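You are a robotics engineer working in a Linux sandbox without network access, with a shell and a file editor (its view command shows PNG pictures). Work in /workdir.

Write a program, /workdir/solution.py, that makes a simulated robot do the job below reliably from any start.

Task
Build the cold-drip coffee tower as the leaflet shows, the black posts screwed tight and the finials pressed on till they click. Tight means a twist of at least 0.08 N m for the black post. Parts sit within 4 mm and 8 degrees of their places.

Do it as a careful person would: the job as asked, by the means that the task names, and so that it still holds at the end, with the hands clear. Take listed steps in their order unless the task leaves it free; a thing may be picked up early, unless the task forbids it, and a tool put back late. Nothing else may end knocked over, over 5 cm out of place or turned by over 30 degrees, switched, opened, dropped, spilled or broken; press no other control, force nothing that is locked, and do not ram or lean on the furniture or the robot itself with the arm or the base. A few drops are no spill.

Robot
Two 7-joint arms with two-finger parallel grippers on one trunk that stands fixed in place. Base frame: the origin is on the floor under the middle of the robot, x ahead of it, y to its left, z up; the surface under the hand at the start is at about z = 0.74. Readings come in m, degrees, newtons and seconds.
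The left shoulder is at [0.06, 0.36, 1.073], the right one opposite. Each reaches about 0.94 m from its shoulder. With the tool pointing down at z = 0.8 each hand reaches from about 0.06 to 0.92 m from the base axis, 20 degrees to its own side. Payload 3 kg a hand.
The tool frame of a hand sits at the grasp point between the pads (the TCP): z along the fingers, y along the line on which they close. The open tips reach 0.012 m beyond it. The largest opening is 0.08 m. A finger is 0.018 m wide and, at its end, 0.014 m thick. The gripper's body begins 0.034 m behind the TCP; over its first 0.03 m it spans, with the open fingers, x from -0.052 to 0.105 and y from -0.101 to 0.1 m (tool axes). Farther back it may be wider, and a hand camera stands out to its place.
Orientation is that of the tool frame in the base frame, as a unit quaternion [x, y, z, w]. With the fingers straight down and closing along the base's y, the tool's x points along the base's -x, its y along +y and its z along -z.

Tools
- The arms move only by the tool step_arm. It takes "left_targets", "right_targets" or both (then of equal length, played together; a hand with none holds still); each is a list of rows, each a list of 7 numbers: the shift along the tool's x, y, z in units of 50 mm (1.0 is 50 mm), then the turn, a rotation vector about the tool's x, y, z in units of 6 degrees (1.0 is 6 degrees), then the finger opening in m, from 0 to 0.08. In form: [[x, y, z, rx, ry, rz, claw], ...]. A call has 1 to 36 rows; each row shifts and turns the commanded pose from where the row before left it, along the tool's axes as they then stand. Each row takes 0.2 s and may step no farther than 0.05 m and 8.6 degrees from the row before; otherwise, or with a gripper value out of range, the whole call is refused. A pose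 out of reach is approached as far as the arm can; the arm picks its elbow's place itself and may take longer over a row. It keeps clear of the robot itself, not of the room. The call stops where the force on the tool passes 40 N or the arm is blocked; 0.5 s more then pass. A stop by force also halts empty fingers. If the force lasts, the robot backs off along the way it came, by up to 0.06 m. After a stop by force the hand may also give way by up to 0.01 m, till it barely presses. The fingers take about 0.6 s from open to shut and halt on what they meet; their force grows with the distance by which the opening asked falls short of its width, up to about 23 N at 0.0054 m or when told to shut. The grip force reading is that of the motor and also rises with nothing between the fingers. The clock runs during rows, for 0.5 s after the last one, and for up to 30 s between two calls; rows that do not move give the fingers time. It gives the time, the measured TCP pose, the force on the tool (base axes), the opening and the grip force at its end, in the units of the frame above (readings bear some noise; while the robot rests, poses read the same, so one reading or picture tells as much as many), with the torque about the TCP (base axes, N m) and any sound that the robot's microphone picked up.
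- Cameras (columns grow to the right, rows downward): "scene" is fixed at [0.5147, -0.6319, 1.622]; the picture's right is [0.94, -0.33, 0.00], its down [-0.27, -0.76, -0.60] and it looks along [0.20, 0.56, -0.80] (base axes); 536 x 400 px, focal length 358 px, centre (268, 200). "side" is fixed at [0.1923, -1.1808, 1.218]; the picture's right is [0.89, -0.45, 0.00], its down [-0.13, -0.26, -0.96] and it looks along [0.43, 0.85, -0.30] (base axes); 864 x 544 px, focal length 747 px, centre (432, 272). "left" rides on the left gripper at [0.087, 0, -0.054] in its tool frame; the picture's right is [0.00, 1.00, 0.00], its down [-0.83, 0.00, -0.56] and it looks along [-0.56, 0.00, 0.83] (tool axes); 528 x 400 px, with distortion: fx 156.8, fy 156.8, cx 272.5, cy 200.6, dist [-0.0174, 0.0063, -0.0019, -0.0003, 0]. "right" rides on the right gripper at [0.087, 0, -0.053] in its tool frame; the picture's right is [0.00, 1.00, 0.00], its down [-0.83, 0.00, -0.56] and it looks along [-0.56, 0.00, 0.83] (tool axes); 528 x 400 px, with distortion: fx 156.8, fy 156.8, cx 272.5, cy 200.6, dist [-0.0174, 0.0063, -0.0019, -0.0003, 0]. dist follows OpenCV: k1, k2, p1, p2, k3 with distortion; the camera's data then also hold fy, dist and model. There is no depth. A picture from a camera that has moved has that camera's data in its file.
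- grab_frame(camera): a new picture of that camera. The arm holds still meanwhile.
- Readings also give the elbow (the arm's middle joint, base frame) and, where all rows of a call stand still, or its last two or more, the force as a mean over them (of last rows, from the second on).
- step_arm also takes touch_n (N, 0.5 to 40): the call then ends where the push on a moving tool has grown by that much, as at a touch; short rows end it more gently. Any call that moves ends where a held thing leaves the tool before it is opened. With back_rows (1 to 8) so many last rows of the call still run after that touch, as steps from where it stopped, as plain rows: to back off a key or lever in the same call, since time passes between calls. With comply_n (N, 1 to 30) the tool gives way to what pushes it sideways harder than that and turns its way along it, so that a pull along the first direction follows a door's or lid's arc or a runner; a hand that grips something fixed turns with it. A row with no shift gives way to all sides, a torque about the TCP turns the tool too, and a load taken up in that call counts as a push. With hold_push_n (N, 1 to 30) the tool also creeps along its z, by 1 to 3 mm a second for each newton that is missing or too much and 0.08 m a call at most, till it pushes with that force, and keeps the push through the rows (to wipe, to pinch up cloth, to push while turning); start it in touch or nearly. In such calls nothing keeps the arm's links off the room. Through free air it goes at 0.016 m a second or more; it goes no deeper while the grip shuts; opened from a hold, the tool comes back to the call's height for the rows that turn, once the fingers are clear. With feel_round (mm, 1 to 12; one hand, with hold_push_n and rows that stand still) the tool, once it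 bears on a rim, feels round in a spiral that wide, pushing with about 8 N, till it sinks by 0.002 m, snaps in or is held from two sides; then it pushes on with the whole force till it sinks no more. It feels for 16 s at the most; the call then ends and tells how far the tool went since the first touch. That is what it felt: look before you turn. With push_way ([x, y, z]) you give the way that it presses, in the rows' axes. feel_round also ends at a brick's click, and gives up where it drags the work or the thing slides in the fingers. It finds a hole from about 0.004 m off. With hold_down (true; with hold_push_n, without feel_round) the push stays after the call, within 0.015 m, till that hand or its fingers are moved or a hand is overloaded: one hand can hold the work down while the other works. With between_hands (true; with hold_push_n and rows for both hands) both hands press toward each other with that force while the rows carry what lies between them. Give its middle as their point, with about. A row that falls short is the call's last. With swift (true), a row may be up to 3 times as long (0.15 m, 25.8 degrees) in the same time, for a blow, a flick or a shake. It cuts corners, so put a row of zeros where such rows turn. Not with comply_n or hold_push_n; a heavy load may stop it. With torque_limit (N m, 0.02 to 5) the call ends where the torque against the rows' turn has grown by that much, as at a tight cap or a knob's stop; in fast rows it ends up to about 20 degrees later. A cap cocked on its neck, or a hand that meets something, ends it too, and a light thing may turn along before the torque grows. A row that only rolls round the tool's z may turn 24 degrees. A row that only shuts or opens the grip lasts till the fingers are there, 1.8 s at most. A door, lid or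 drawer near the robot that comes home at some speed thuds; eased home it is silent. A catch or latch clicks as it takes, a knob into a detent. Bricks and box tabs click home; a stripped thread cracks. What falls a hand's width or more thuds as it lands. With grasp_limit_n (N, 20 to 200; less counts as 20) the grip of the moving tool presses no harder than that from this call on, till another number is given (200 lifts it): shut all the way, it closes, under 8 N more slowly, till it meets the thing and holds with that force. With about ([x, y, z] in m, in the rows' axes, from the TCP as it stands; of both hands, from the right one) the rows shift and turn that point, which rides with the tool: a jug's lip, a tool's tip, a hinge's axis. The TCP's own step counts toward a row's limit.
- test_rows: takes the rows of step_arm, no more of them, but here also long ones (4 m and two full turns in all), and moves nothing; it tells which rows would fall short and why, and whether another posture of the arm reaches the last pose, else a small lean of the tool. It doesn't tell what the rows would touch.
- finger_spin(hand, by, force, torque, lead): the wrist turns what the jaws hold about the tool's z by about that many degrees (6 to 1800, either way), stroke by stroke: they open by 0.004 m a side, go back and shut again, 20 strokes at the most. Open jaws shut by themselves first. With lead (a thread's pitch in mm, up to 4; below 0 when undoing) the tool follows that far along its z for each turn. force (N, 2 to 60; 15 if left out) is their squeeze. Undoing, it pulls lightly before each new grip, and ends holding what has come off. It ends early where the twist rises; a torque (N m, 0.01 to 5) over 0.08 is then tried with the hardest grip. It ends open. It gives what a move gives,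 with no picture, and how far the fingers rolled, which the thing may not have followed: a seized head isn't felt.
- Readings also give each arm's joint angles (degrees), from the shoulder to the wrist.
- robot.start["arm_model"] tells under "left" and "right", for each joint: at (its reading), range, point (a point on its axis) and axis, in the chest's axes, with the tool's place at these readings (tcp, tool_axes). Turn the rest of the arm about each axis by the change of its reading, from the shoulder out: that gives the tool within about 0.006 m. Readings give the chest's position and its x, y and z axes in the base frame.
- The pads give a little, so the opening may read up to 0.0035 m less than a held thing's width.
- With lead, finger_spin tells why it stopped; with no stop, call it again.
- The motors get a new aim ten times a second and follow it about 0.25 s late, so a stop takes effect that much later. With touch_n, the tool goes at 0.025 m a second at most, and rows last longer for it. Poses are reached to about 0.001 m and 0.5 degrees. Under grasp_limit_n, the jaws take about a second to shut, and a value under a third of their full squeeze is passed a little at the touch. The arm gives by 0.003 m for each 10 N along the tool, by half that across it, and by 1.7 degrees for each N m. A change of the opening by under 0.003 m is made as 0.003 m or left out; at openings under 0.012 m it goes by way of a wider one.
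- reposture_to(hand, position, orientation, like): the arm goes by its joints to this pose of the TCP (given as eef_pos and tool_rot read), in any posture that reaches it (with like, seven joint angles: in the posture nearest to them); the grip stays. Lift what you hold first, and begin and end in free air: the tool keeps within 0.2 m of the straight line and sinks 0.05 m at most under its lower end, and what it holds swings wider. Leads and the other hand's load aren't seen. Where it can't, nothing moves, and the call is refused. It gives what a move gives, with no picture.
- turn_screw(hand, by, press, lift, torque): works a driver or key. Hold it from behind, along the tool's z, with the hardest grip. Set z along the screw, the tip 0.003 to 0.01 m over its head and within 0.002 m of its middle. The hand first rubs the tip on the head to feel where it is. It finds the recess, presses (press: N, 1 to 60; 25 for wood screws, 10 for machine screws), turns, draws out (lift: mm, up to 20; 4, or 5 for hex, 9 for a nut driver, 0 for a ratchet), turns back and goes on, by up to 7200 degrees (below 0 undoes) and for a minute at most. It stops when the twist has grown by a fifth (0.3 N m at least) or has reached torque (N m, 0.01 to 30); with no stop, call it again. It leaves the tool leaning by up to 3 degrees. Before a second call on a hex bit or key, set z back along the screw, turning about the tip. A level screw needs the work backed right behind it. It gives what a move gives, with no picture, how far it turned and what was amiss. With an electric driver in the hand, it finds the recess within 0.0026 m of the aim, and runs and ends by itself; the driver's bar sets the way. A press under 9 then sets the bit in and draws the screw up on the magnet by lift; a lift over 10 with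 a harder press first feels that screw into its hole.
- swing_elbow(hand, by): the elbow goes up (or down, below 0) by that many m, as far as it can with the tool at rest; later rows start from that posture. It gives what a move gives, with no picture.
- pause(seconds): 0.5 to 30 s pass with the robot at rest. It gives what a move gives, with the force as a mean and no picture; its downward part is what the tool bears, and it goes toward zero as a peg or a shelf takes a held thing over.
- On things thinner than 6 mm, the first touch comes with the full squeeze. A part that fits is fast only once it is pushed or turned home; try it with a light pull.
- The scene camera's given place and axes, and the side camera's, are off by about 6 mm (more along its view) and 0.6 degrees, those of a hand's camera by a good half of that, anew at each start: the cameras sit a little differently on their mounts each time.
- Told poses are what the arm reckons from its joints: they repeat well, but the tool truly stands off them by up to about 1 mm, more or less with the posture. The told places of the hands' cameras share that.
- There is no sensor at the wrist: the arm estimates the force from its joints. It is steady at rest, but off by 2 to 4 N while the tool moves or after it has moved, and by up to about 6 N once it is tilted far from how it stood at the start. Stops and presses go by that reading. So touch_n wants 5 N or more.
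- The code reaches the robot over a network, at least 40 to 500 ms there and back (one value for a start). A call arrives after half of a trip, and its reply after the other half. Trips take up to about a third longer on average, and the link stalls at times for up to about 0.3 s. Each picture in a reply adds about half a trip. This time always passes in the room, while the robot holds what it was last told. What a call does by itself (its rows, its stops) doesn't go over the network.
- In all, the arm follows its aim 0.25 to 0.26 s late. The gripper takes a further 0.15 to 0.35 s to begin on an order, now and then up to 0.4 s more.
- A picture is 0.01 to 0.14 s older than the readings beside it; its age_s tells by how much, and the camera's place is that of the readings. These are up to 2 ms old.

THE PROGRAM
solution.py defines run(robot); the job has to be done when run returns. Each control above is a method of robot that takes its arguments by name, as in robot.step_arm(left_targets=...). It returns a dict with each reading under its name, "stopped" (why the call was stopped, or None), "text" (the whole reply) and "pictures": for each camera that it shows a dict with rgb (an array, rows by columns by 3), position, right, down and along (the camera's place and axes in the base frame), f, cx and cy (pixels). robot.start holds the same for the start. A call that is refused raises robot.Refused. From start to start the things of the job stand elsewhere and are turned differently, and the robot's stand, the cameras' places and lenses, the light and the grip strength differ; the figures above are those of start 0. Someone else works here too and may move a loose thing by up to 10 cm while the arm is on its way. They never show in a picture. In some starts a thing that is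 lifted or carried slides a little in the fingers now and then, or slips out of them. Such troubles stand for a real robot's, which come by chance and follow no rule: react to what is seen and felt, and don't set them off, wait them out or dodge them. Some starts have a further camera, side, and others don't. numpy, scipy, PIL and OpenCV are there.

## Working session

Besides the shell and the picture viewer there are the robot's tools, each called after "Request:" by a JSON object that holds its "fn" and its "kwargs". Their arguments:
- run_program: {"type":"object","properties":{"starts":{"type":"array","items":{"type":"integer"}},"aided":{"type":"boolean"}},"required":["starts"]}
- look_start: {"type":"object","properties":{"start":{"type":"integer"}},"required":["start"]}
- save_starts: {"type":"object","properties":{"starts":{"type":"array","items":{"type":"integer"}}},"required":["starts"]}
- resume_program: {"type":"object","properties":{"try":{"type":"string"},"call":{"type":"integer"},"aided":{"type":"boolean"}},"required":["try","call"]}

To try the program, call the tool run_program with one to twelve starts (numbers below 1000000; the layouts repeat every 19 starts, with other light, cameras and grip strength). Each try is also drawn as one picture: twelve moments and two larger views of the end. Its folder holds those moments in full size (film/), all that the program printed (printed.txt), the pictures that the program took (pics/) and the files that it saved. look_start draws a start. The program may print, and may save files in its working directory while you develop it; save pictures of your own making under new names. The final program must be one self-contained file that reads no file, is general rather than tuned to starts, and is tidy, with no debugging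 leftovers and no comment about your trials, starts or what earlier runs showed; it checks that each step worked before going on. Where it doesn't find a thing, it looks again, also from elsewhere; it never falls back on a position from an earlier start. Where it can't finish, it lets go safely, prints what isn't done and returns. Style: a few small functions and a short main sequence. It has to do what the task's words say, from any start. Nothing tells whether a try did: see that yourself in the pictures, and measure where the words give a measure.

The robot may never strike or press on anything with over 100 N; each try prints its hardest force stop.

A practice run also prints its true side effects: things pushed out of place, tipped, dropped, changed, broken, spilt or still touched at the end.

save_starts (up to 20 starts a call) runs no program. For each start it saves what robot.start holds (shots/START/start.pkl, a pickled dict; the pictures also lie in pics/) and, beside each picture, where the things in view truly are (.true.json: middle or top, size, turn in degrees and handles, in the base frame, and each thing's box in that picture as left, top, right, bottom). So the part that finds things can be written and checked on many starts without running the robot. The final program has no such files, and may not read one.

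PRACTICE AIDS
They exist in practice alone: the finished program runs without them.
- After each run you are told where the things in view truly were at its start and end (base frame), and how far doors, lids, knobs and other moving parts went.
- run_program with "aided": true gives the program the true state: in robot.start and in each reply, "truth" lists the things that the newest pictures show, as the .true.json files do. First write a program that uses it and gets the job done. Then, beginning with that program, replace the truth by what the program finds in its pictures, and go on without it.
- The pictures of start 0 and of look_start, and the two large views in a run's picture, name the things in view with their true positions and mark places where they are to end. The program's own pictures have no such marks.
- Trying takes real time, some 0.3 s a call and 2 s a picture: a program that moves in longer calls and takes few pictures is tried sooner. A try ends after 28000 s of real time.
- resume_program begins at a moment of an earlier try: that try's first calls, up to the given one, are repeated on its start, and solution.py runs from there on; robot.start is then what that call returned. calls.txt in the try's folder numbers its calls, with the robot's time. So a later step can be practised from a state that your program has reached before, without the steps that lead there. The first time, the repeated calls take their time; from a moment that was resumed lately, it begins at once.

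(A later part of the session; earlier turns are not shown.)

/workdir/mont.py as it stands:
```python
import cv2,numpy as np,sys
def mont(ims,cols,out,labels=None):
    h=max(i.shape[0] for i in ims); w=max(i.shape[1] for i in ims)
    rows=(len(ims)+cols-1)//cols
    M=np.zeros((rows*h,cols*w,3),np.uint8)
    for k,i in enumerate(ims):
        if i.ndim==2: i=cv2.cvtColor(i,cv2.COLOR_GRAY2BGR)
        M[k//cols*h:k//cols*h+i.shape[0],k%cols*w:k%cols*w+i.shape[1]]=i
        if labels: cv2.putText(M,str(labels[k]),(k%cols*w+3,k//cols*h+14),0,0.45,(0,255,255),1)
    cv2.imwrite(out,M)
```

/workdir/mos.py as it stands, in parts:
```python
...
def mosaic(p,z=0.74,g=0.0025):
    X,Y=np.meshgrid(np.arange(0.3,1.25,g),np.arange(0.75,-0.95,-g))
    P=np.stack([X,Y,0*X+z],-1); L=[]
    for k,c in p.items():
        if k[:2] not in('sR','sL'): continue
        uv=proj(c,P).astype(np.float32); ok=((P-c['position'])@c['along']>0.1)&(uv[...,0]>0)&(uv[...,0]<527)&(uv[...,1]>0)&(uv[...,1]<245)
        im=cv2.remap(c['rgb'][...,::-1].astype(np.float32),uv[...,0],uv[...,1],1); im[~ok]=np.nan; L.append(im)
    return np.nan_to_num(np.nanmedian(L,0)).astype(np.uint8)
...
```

View /workdir/pics/m1.png

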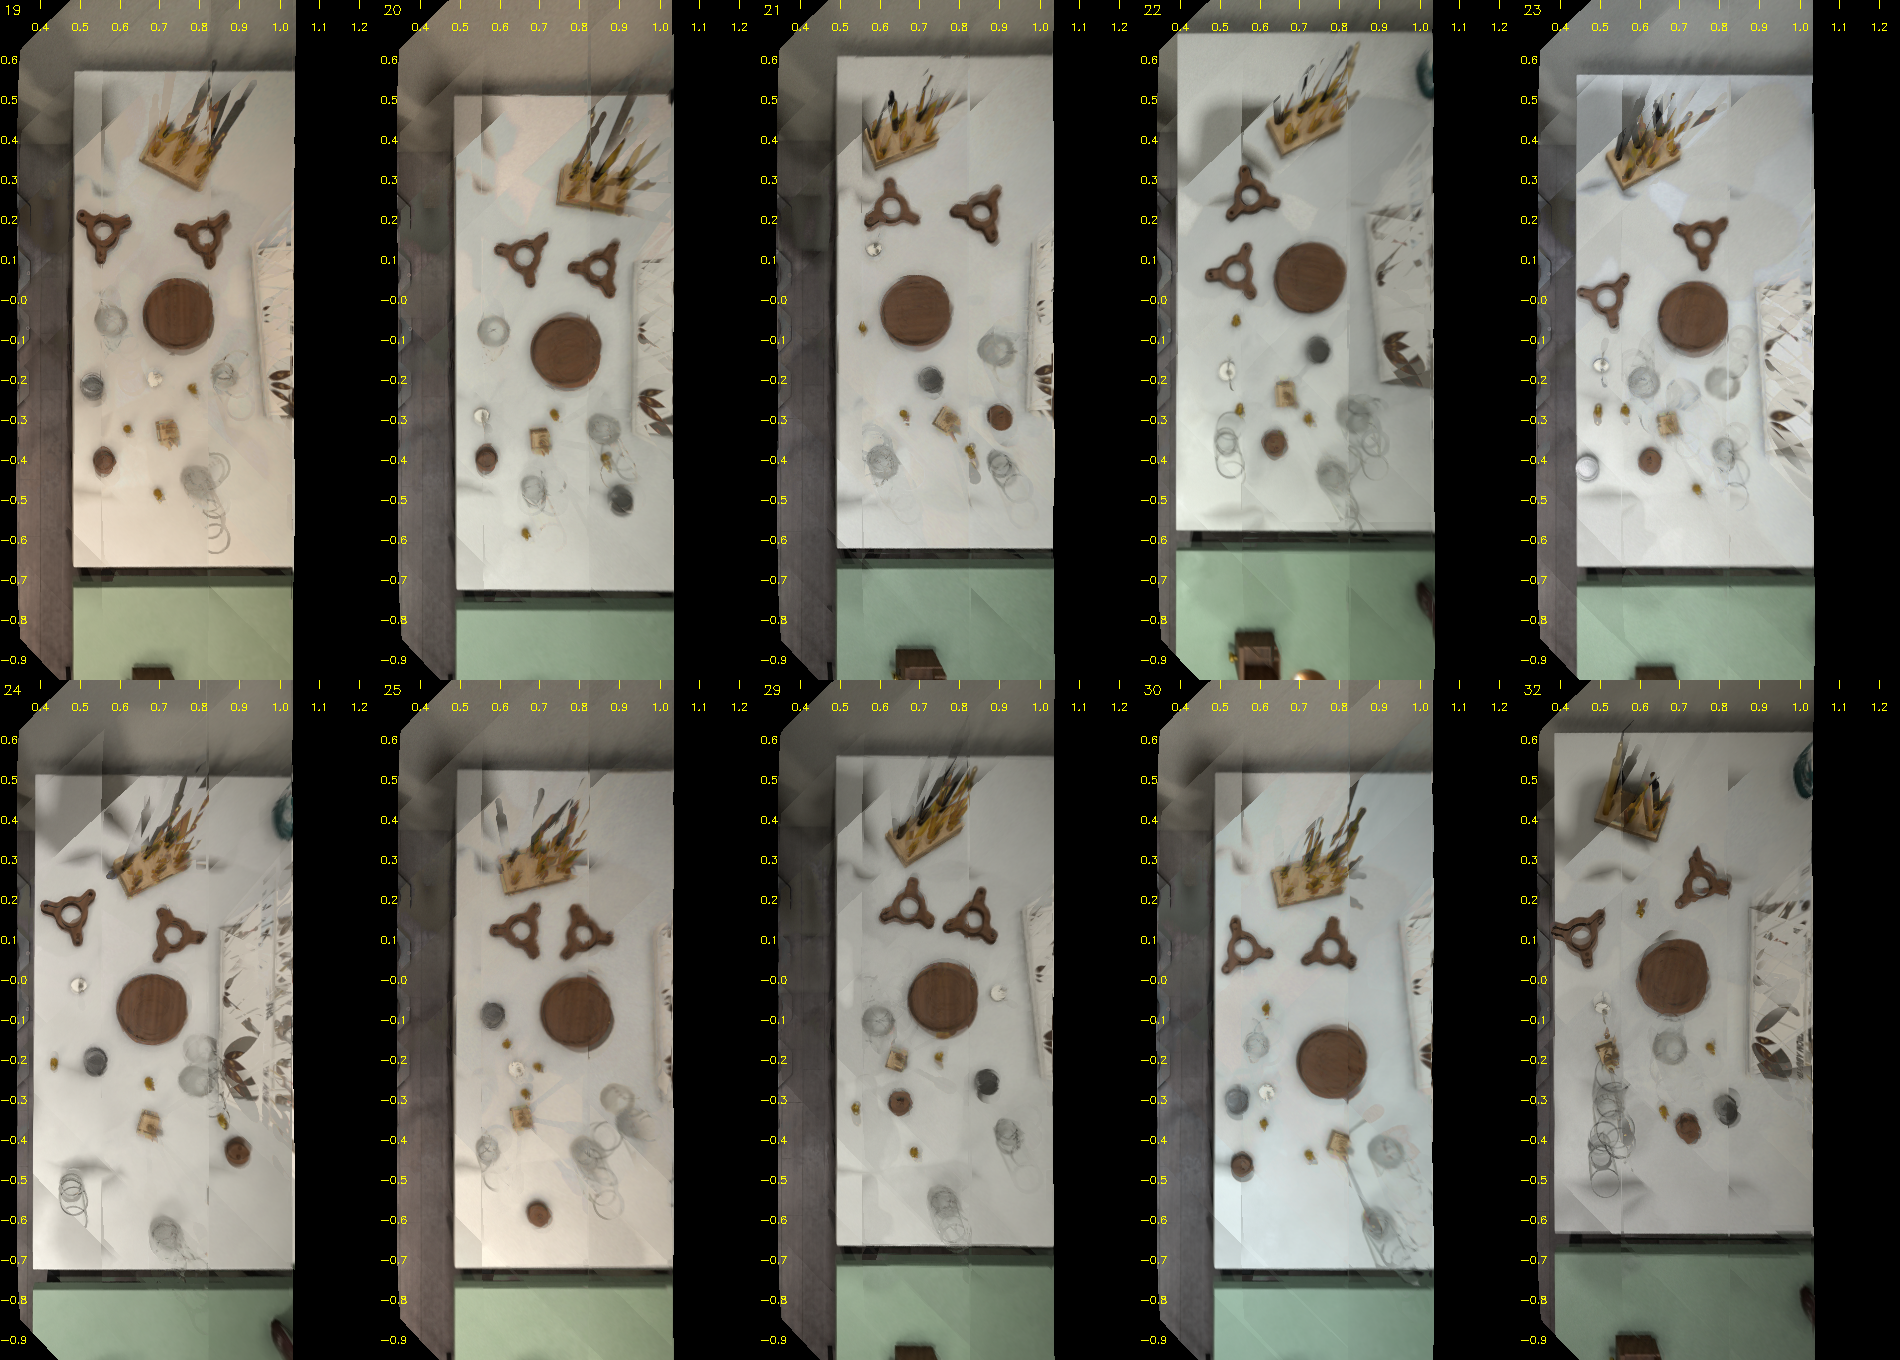

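```bash
mkdir -p /workdir/src; cd /workdir; cat > src/a_head.py <<'E'
"""Builds the cold-drip coffee tower with two arms and their hand cameras.

Parts are found by their outlines and colours, and measured by fitting their known shapes to the
edges in close pictures. Each part is looked at before it is gripped, in the hand, and in its place.
Lengths are in metres and angles in degrees, except for the shapes, which are drawn in millimetres.
"""
import itertools
import math
from collections import namedtuple

import cv2
import numpy as np
from scipy import ndimage
from scipy.spatial.transform import Rotation

MM = 0.001
UP = np.array([0.0, 0.0, 1.0])
TABLE = 0.74


# ---------------------------------------------------------------- geometry

def turn(vector):
    """The rotation matrix of a rotation vector given in degrees."""
    return Rotation.from_rotvec(np.radians(vector)).as_matrix()


def turn_of(matrix):
    return np.degrees(Rotation.from_matrix(matrix).as_rotvec())


def heading(angle):
    return np.array([math.cos(math.radians(angle)), math.sin(math.radians(angle)), 0.0])


def bearing(vector):
    return math.degrees(math.atan2(vector[1], vector[0]))


def wrap(angle, period=360.0):
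    return (angle + period / 2) % period - period / 2


def gap(a, b):
    """The horizontal distance of two points."""
    return math.hypot(a[0] - b[0], a[1] - b[1])


def at_height(point, z):
    return np.array([point[0], point[1], z])


class Pose:
    """A place p and a rotation R; a @ b is b, given in a's axes, as seen from outside."""

    def __init__(self, p, R=None):
        self.p = np.array(p, float)
        self.R = np.eye(3) if R is None else np.array(R, float)

    def __matmul__(self, other):
        return Pose(self.p + self.R @ other.p, self.R @ other.R)

    def inverse(self):
        return Pose(-self.R.T @ self.p, self.R.T)

    def apply(self, points):
        return np.asarray(points) @ self.R.T + self.p

    def shifted(self, by):
        return Pose(self.p + by, self.R)

    def nudged(self, change):
        """Shifted by change[:3] and turned by change[3:], both in its own axes."""
        return self @ Pose(change[:3], turn(change[3:]))

    @property
    def yaw(self):
        return bearing(self.R[:, 0])

    @property
    def lean(self):
        return math.degrees(math.acos(np.clip(self.R[2, 2], -1, 1)))


def upright(p, yaw=0.0):
    return Pose(p, turn(UP * yaw))
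E
cat > src/b_shapes.py <<'E'


# ---------------------------------------------------------------- shapes
# A shape yields the points of its outline and their tangents as seen from an eye, in its own axes:
# the origin is in the middle of its underside, and z points up.

POST_CIRCLE = 0.064
CORNERS = (0, 120, 240)
Outline = namedtuple('Outline', 'points tangents dark_line')


def joined(outlines):
    return Outline(*(np.concatenate(column) for column in zip(*outlines)))


def circle(radius, z, dark_line=False):
    angle = np.linspace(0, 2 * np.pi, int(np.clip(radius * 2600, 20, 120)), endpoint=False)
    c, s = np.cos(angle), np.sin(angle)
    return Outline(np.c_[radius * c, radius * s, 0 * c + z], np.c_[-s, c, 0 * c],
                   np.full(len(c), dark_line))


def chosen(outline, keep):
    return Outline(*(column[keep] for column in outline))


class Turned:
    """A solid of revolution: its profile (radius, height) from the bottom up, and its visible rings."""

    def __init__(self, profile, rings=(), glass=False):
        self.profile = np.array(profile, float) * MM
        self.rings = np.array(rings, float).reshape(-1, 2) * MM
        self.glass = glass
        self.radius, self.height = self.profile.max(0)

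    def outline(self, eye):
        rings = [circle(r, z, self.glass) for r, z in self.rings]
        if self.glass:
            return joined(rings)
        whole = joined(rings + self.silhouette(eye))
        return chosen(whole, ~self.hides(whole.points, eye))

    def silhouette(self, eye):
        corners = np.vstack([[0, self.profile[0, 1]], self.profile, [0, self.height]])
        sides = np.diff(corners, axis=0)
        normals = sides[:, ::-1] * [1, -1] / np.linalg.norm(sides, axis=1, keepdims=True)
        pieces = []
        for (r, z), below, above in zip(self.profile, normals, normals[1:]):
            if below[0] * above[1] > below[1] * above[0]:
                rim = circle(r, z)
                sight = np.c_[rim.points[:, :2] @ eye[:2] / r - r, eye[2] - rim.points[:, 2]]
                pieces.append(chosen(rim, (sight @ below) * (sight @ above) < 0))
        for start, side, (out, up) in zip(corners, sides, normals):
            count = int(np.linalg.norm(side) / 0.002)
            cosine = (start[0] - up * (eye[2] - start[1]) / out) / math.hypot(*eye[:2]) if out > 0.1 else 9
            if count and abs(cosine) < 1:
                run = start + np.outer((np.arange(count) + 0.5) / count, side)
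                for sign in (-1, 1):
                    way = heading(bearing(eye) + sign * math.degrees(math.acos(cosine)))
                    pieces.append(Outline(np.outer(run[:, 0], way) + np.outer(run[:, 1], UP),
                                          np.tile(side[0] * way + side[1] * UP, (count, 1)),
                                          np.zeros(count, bool)))
        return pieces

    def hides(self, points, eye):
        """Which of the points the solid covers."""
        hidden = np.zeros(len(points), bool)
        ray = eye - points
        nearest = -np.sum(points[:, :2] * ray[:, :2], 1) / (np.sum(ray[:, :2] ** 2, 1) + 1e-12)
        rise = np.where(np.abs(ray[:, 2]) < 1e-9, 1e-9, ray[:, 2])
        for (r0, z0), (r1, z1) in zip(self.profile, self.profile[1:]):
            if z1 - z0 > MM:
                ends = (np.array([[z0 + 0.0003], [z1 - 0.0003]]) - points[:, 2]) / rise
                first, last = np.maximum(ends.min(0), 0), np.minimum(ends.max(0), 1)
                spot = points + np.clip(nearest, first, last)[:, None] * ray
                hidden |= (first < last) & (np.hypot(spot[:, 0], spot[:, 1]) < min(r0, r1) - 0.0003)
        return hidden

    def hulls(self):
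        """Point sets whose convex hulls cover the solid."""
        rims = [circle(r, z).points for r, z in self.profile]
        return [np.vstack(pair) for pair in zip(rims, rims[1:])]


class Shelf:
    """A ring with three arms, each with a hole at its end."""
    radius, height, hub, bore, arm, eyelet = 0.0768, 0.010, 0.040, 0.0248, 0.0126, 0.005

    def __init__(self):
        ring = circle(self.hub, 0)
        angles = np.degrees(np.arctan2(ring.points[:, 1], ring.points[:, 0]))
        edges = [chosen(ring, np.abs(wrap(angles, 120)) > 33)]
        end = circle(self.arm, 0)
        arm = [chosen(end, end.points[:, 0] > 0)]
        for sign in (-1, 1):
            run = np.arange(-0.016, 0, 0.002)
            arm.append(Outline(np.c_[run, 0 * run + sign * self.arm, 0 * run],
                               np.tile([-sign, 0.0, 0.0], (len(run), 1)), np.zeros(len(run), bool)))
        holes = [circle(self.bore, self.height)]
        for corner in CORNERS:
            place = upright(POST_CIRCLE * heading(corner), corner)
            edges.append(moved(joined(arm), place))
            holes.append(moved(circle(self.eyelet, self.height), place))
        self.edge, self.holes = joined(edges), joined(holes)

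    def outline(self, eye):
        outward = np.cross(self.edge.tangents, UP)
        far = np.sum(outward * (eye - self.edge.points), 1) < 0
        points = self.edge.points + np.outer(far, UP) * self.height
        return joined([self.edge._replace(points=points), self.holes])

    def hulls(self):
        feet = [circle(self.hub, 0).points]
        for corner in CORNERS:
            end = circle(self.arm, 0).points
            feet.append(np.vstack([end, end + POST_CIRCLE * heading(corner)]))
        return [np.vstack([foot, foot + UP * self.height]) for foot in feet]


class Group:
    """Shapes at fixed poses to each other."""

    def __init__(self, members):
        self.members = members

    def outline(self, eye):
        return joined([moved(shape.outline(pose.inverse().apply(eye)), pose) for shape, pose in self.members])


def moved(outline, pose):
    return Outline(pose.apply(outline.points), outline.tangents @ pose.R.T, outline.dark_line)


def on_corners(shape, z):
    return [(shape, Pose(POST_CIRCLE * heading(corner) + UP * z)) for corner in CORNERS]


DISC = Turned([(84, 0), (84, 18), (82, 20)])
STUD = Turned([(2.7, 0), (2.7, 11), (1.8, 12)])
SHAPES = {
    'base': Group([(DISC, Pose([0, 0, 0]))] + on_corners(STUD, DISC.height)),
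    'shelf': Shelf(),
    'black post': Turned([(8, 0), (8, 106), (4, 106), (4, 127), (3, 128)]),
    'brass post': Turned([(8, 0), (8, 88), (4, 88), (4, 105), (3, 106)]),
    'finial': Turned([(10, 0), (10, 14), (7.5, 18.5), (3, 21)]),
    'filter': Turned([(20.5, 0), (20.5, 5), (2.4, 5), (2.4, 37), (6, 37), (6, 49)]),
    'sprinkler': Turned([(26, 0), (26, 6), (29, 6), (29, 15)]),
    'lid': Turned([(23, 0), (23, 6), (28, 6), (28, 15), (27, 16)], rings=[(4.5, 16)]),
    'needle': Turned([(1.5, 0), (3.7, 5), (3.7, 107), (9, 107), (9, 123)]),
    'carafe': Turned([(38, 0), (38, 51), (24, 70), (24, 88)], rings=[(23, 88), (37, 51)], glass=True),
    'cup': Turned([(24.2, 0), (24.2, 14), (29, 14), (29, 60)], rings=[(28, 60)], glass=True),
    'flask': Turned([(24.2, 0), (24.2, 10), (36, 10), (36, 68), (26, 80), (26, 96)],
                    rings=[(25, 96), (35, 68)], glass=True),
}
E
cat > src/c_vision.py <<'E'


# ---------------------------------------------------------------- pictures and fitting

Fit = namedtuple('Fit', 'pose support camera')


def sample(image, uv):
    flat = uv.reshape(-1, uv.shape[-2], 2).astype(np.float32)
    values = cv2.remap(image, flat, None, cv2.INTER_LINEAR, borderMode=cv2.BORDER_REPLICATE)
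    return values.reshape(uv.shape[:-1] + image.shape[2:])


def told_camera(picture):
    return Pose(picture['position'], np.array([picture['right'], picture['down'], picture['along']]).T)


def finger_hulls(opening):
    """Point sets, in the tool's axes, that enclose the fingers."""
    hulls = []
    for side in (-1, 1):
        for levels in (((0.0125, 0.0095, 0, 0.014), (-0.010, 0.0100, 0, 0.016)),
                       ((-0.010, 0.0100, 0, 0.016), (-0.045, 0.0125, 0, 0.028))):
            hulls.append(np.array([(x, side * (opening / 2 + y), z) for z, half, *span in levels
                                   for x in (-half, half) for y in span]))
    return hulls


class View:
    """A hand camera's picture, balanced so that the table is grey, with the gripper masked out."""

    def __init__(self, picture, camera, tool, opening):
        self.picture, self.camera, self.tool = picture, camera, tool
        rgb = picture['rgb'].astype(np.float32)
        self.free = np.zeros(rgb.shape[:2], np.uint8)
        self.free[2:int(0.8 * len(rgb)), 2:-2] = 1
        self.cover([tool.apply(hull) for hull in finger_hulls(opening)])
        pixels = rgb[::3, ::3][self.free[::3, ::3] > 0]
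        light = pixels.mean(1)
        plain = pixels[(light > np.percentile(light, 50)) & (np.ptp(pixels, axis=1) < 0.25 * light)]
        self.rgb = rgb / np.median(plain if len(plain) > 200 else pixels, 0).clip(20)
        red, green, blue = cv2.split(self.rgb)
        self.tones = cv2.merge([(red + green + blue) / 3, 1.3 * (red - blue), 1.3 * (green - blue)])

    def cover(self, hulls):
        """Masks what lies behind the convex hulls of these point sets."""
        for hull in hulls:
            corners = cv2.convexHull(np.round(self.project(hull).clip(-5000, 5000)).astype(np.int32))
            cv2.fillConvexPoly(self.free, corners, 0)
            cv2.polylines(self.free, [corners], True, 0, 3)

    def project(self, points, camera=None):
        camera, lens = camera or self.camera, self.picture
        local = (points - camera.p) @ camera.R
        depth = np.maximum(local[..., 2], 1e-3)
        x, y = (local[..., 0] / depth).clip(-4, 4), (local[..., 1] / depth).clip(-4, 4)
        k1, k2, p1, p2, k3 = lens.get('dist', np.zeros(5))
        r = np.minimum(x * x + y * y, 5)
        gain = 1 + r * (k1 + r * (k2 + r * k3))
        u = x * gain + 2 * p1 * x * y + p2 * (r + 2 * x * x)
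        v = y * gain + 2 * p2 * x * y + p1 * (r + 2 * y * y)
        return np.stack([u * lens['f'] + lens['cx'], v * lens.get('fy', lens['f']) + lens['cy']], -1)

    def sees(self, uv):
        u = np.clip(uv[..., 0] + 0.5, 0, self.free.shape[1] - 1).astype(int)
        v = np.clip(uv[..., 1] + 0.5, 0, self.free.shape[0] - 1).astype(int)
        return self.free[v, u] > 0

    def edges(self, uv, normals, dark_line, reach):
        """For each point, the offset along its normal of the best edge within reach, and its strength."""
        steps = np.arange(-reach - 2.5, reach + 2.6, 0.5)
        across = uv[:, None] + steps[:, None] * normals[:, None]
        along = (normals[:, ::-1] * [1, -1])[:, None]
        tones = sum(sample(self.tones, across + shift * along) for shift in (-1, 0, 1)) / 3
        slope = np.linalg.norm(ndimage.gaussian_filter1d(tones, 1.4, axis=1, order=1), axis=2) * 2
        trough = ndimage.gaussian_filter1d(tones[..., 0], 2.2, axis=1, order=2) * 8
        level = ndimage.gaussian_filter1d(tones[..., 0], 5, axis=1) + 0.15
        strength = np.where(dark_line[:, None], trough, slope)
        left, middle, right = strength[:, :-2], strength[:, 1:-1], strength[:, 2:]
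        peaks = (middle >= left) & (middle > right) & (np.abs(steps[1:-1]) <= reach)
        contrast = np.where(peaks & self.sees(across[:, 1:-1]), middle / level[:, 1:-1], 0).clip(0)
        best = np.argmax(np.sqrt(contrast) * np.exp(-0.7 * (steps[1:-1] / reach) ** 2), 1)
        pick = np.arange(len(uv)), best
        bend = np.minimum(left[pick] - 2 * middle[pick] + right[pick], -1e-9)
        return steps[1:-1][best] + np.clip(0.25 * (left[pick] - right[pick]) / bend, -0.5, 0.5), contrast[pick]


def match(shape, pose, view, camera, reach):
    """The visible outline points, their image normals, the edges found for them and their weights."""
    outline = shape.outline(pose.inverse().apply(camera.p))
    uv = view.project(pose.apply(outline.points), camera)
    ahead = view.project(pose.apply(outline.points + 0.01 * outline.tangents * 0.01), camera) - uv
    seen = view.sees(uv)
    if not seen.any():
        return None
    normals = ahead[seen, ::-1] * [1, -1]
    normals /= np.linalg.norm(normals, axis=1, keepdims=True) + 1e-12
    offset, contrast = view.edges(uv[seen], normals, outline.dark_line[seen], reach)
    weight = np.clip((contrast - 0.02) / 0.06, 0, 1)
    return outline.points[seen], normals, uv[seen] + offset[:, None] * normals, weight


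def fit(shape, pose, views, play, reaches=(8, 5, 3, 2, 2), camera_play=np.zeros(6)):
    """Moves a shape onto its edges in the views.

    play tells how far the pose may be off, along and about its own axes (0 locks an axis), and
    camera_play the same for the camera's mount. support is the share of the outline that was found.
    """
    scale = np.r_[play, camera_play]
    loose = np.flatnonzero(scale)
    state, support = np.zeros(len(loose)), 0.0

    def placed(values):
        change = np.zeros(12)
        change[loose] = values * scale[loose]
        return pose.nudged(change[:6]), Pose([0, 0, 0]).nudged(change[6:])

    def misses(values, matches):
        now, mount = placed(values)
        return np.concatenate([np.sum((view.project(now.apply(points), view.camera @ mount) - found) * normals, 1)
                               for view, (points, normals, found, _) in matches])

    for reach in reaches:
        now, mount = placed(state)
        matches = [(view, m) for view in views if (m := match(shape, now, view, view.camera @ mount, reach))]
        if not matches:
            break
        weight = np.concatenate([m[3] for _, m in matches])
        miss = misses(state, matches)
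        slope = np.array([(misses(state + 1e-3 * unit, matches) - miss) / 1e-3 for unit in np.eye(len(loose))])
        slope, step = slope.reshape(len(loose), len(miss)).T, np.zeros(len(loose))
        for tolerance in np.geomspace(reach, 0.2 * reach, 6):
            trust = weight / (1 + ((miss + slope @ step) / tolerance) ** 2) ** 2
            step = -np.linalg.solve(slope.T * trust @ slope + np.eye(len(loose)), slope.T * trust @ miss + state)
        state = state + step
        support = float(np.mean(weight * np.exp(-0.5 * ((miss + slope @ step) / 0.7) ** 2)))
    now, mount = placed(state)
    return Fit(now, support, mount)
E
cat > build.sh <<'E'
cd /workdir; cat src/[a-z]_*.py > sol.py
E
sh build.sh; cat > dv.py <<'E'
from sol import *
from mont import mont
import pickle,time
np.set_printoptions(precision=2,suppress=True,linewidth=170)
STARTS=(19,20,21,22,23,24,25,29,30,32)
NAME={'tower base':'base','three-armed shelf':'shelf','brass finial':'finial','ceramic filter':'filter','sprinkler plate':'sprinkler','flask lid':'lid','drip needle':'needle','small carafe':'carafe','grounds cup':'cup','water flask':'flask','black post':'black post','brass post':'brass post'}
def load(s): return pickle.load(open(f'runs/008_start{s}/d1.pkl','rb'))
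def tpose(t):
    p=np.array([*t['centre'][:2],t['foot_top_z'][0]]); k=NAME[t['name']]
    if k=='shelf': p-=0.016*heading(t['yaw']+90)
    return upright(p,t['yaw']+90)
def view(c,fix=None):
    cam=told_camera(c)
    if fix: cam=cam@fix
    return View(c,cam,Pose(*c['tool']),c['open'])
def overlay(v,items,half=None,z=5,gain=1.0,cam=None,size=400):
    cam=cam or v.camera
    uvs=[]
    for shape,pose in items:
        o=shape.outline(pose.inverse().apply(cam.p)); uvs.append(v.project(pose.apply(o.points),cam))
    uv=np.vstack(uvs); c=(uv.min(0)+uv.max(0))/2; half=half or np.ptp(uv,axis=0).max()/2+8
    z=size/2/half
    M=np.array([[z,0,size/2-z*c[0]],[0,z,size/2-z*c[1]]])
    im=cv2.warpAffine(np.clip(np.clip(v.rgb[...,::-1],0,9)**0.8*200*gain,0,255).astype(np.uint8),M,(size,size),flags=cv2.INTER_CUBIC)
    for (u,w),s in zip(uv,v.sees(uv)): cv2.circle(im,(int(round((u*z+M[0,2])*8)),int(round((w*z+M[1,2])*8))),8,(0,255,0) if s else (0,0,255),-1,cv2.LINE_AA,3)
    return im
CAMPLAY=np.array([3*MM,3*MM,4*MM,.5,.5,.5])
def calib(p,T,side):
    vs=[view(c) for k,c in p.items() if k[:2]=='c'+side]
    t=[t for t in T if t['name']=='tower base'][0] if side=='R' else sorted([t for t in T if t['name']=='three-armed shelf'],key=lambda t:t['centre'][0])[0]
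    f=fit(SHAPES[NAME[t['name']]],tpose(t),vs,[5*MM,5*MM,.3*MM,0,0,3],(8,6,4,3,2,2,2),CAMPLAY)
    return f,tpose(t),vs,SHAPES[NAME[t['name']]]
E
cat > t1.py <<'E'
from dv import *
ims=[];fx={}
for s in STARTS:
    p,T=load(s)
    for side in 'RL':
        t0=time.time(); f,tp,vs,sh=calib(p,T,side); fx[s,side]=f.camera
        print(s,side,'err',(f.pose.p-tp.p)*1e3,'%.2f sup %.2f'%(wrap(f.pose.yaw-tp.yaw),f.support),'cam',f.camera.p*1e3,turn_of(f.camera.R),'%.2fs'%(time.time()-t0))
        if s in(19,23,32): ims.append(overlay(vs[2],[(sh,f.pose)],cam=vs[2].camera@f.camera,size=500))
pickle.dump(fx,open('fx.pkl','wb'))
mont(ims,3,'pics/m1.png')
E
python3 t1.py
```

```text
19 R err [-1.75  0.85 -0.01] -0.24 sup 0.86 cam [-1.83  4.2   2.92] [-0.25 -0.01  0.09] 0.16s
19 L err [0.39 0.28 0.01] -0.37 sup 0.84 cam [-0.92  2.    5.36] [-0.11  0.11  0.11] 0.11s
20 R err [ 1.83  0.44 -0.01] -0.05 sup 0.84 cam [3.11 3.01 1.13] [ 0.06  0.15 -0.06] 0.17s
20 L err [-0.01 -0.87 -0.02] -0.14 sup 0.84 cam [-0.99  2.51 -0.83] [-0.27  0.22  0.19] 0.10s
21 R err [ 0.77 -1.93 -0.  ] -0.52 sup 0.87 cam [-2.09 -0.44 -1.06] [-0.18 -0.    0.14] 0.14s
21 L err [-1.83 -0.5  -0.  ] -0.01 sup 0.75 cam [ 1.05 -3.81 -5.02] [-0.02  0.4   0.21] 0.10s
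22 R err [ 0.5  -1.21 -0.02] -0.09 sup 0.80 cam [ 0.68  2.95 -0.5 ] [-0.02  0.38  0.24] 0.14s
22 L err [-0.61  0.68 -0.03] 0.16 sup 0.78 cam [-0.87  0.45 -5.46] [-0.04 -0.14 -0.05] 0.10s
23 R err [-1.91  0.14 -0.04] 0.23 sup 0.79 cam [-1.06  1.9  -6.39] [-0.02  0.09  0.12] 0.15s
23 L err [ 0.61  1.45 -0.  ] -0.13 sup 0.86 cam [3.22 1.51 1.12] [-0.04  0.29  0.05] 0.11s
24 R err [-1.27 -2.15 -0.  ] -0.14 sup 0.87 cam [0.56 3.45 4.03] [-0.32  0.07 -0.  ] 0.15s
24 L err [-0.58  0.27 -0.04] -0.56 sup 0.83 cam [ 1.03  4.84 -2.51] [-0.37  0.08 -0.04] 0.11s
25 R err [-1.52  0.68 -0.02] -0.04 sup 0.79 cam [ 1.41  3.7  -0.72] [-0.16  0.1  -0.03] 0.16s
25 L err [0.45 0.68 0.04] -0.21 sup 0.80 cam [-1.61 -3.96  3.28] [-0.37 -0.02  0.06] 0.11s
29 R err [ 0.82  2.74 -0.04] -0.37 sup 0.86 cam [-0.45  3.02 -4.46] [ 0.15 -0.01 -0.02] 0.17s
29 L err [ 0.6  -0.41 -0.  ] -0.07 sup 0.84 cam [ 0.05 -1.68 -2.41] [-0.63  0.37  0.25] 0.11s
30 R err [-0.63 -1.81 -0.01] -0.41 sup 0.84 cam [ 0.25  2.62 -0.14] [-0.18 -0.05 -0.06] 0.17s
30 L err [-0.33  1.15  0.  ] -0.40 sup 0.80 cam [1.64 1.64 2.72] [-0.11  0.13 -0.01] 0.11s
32 R err [-1.67 -1.06  0.06] 0.32 sup 0.85 cam [ 2.07 -1.32 11.5 ] [ 0.14 -0.06 -0.14] 0.16s
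32 L err [ 0.23  0.69 -0.01] 0.63 sup 0.87 cam [0.26 3.6  2.03] [-0.17 -0.01 -0.05] 0.11s
```

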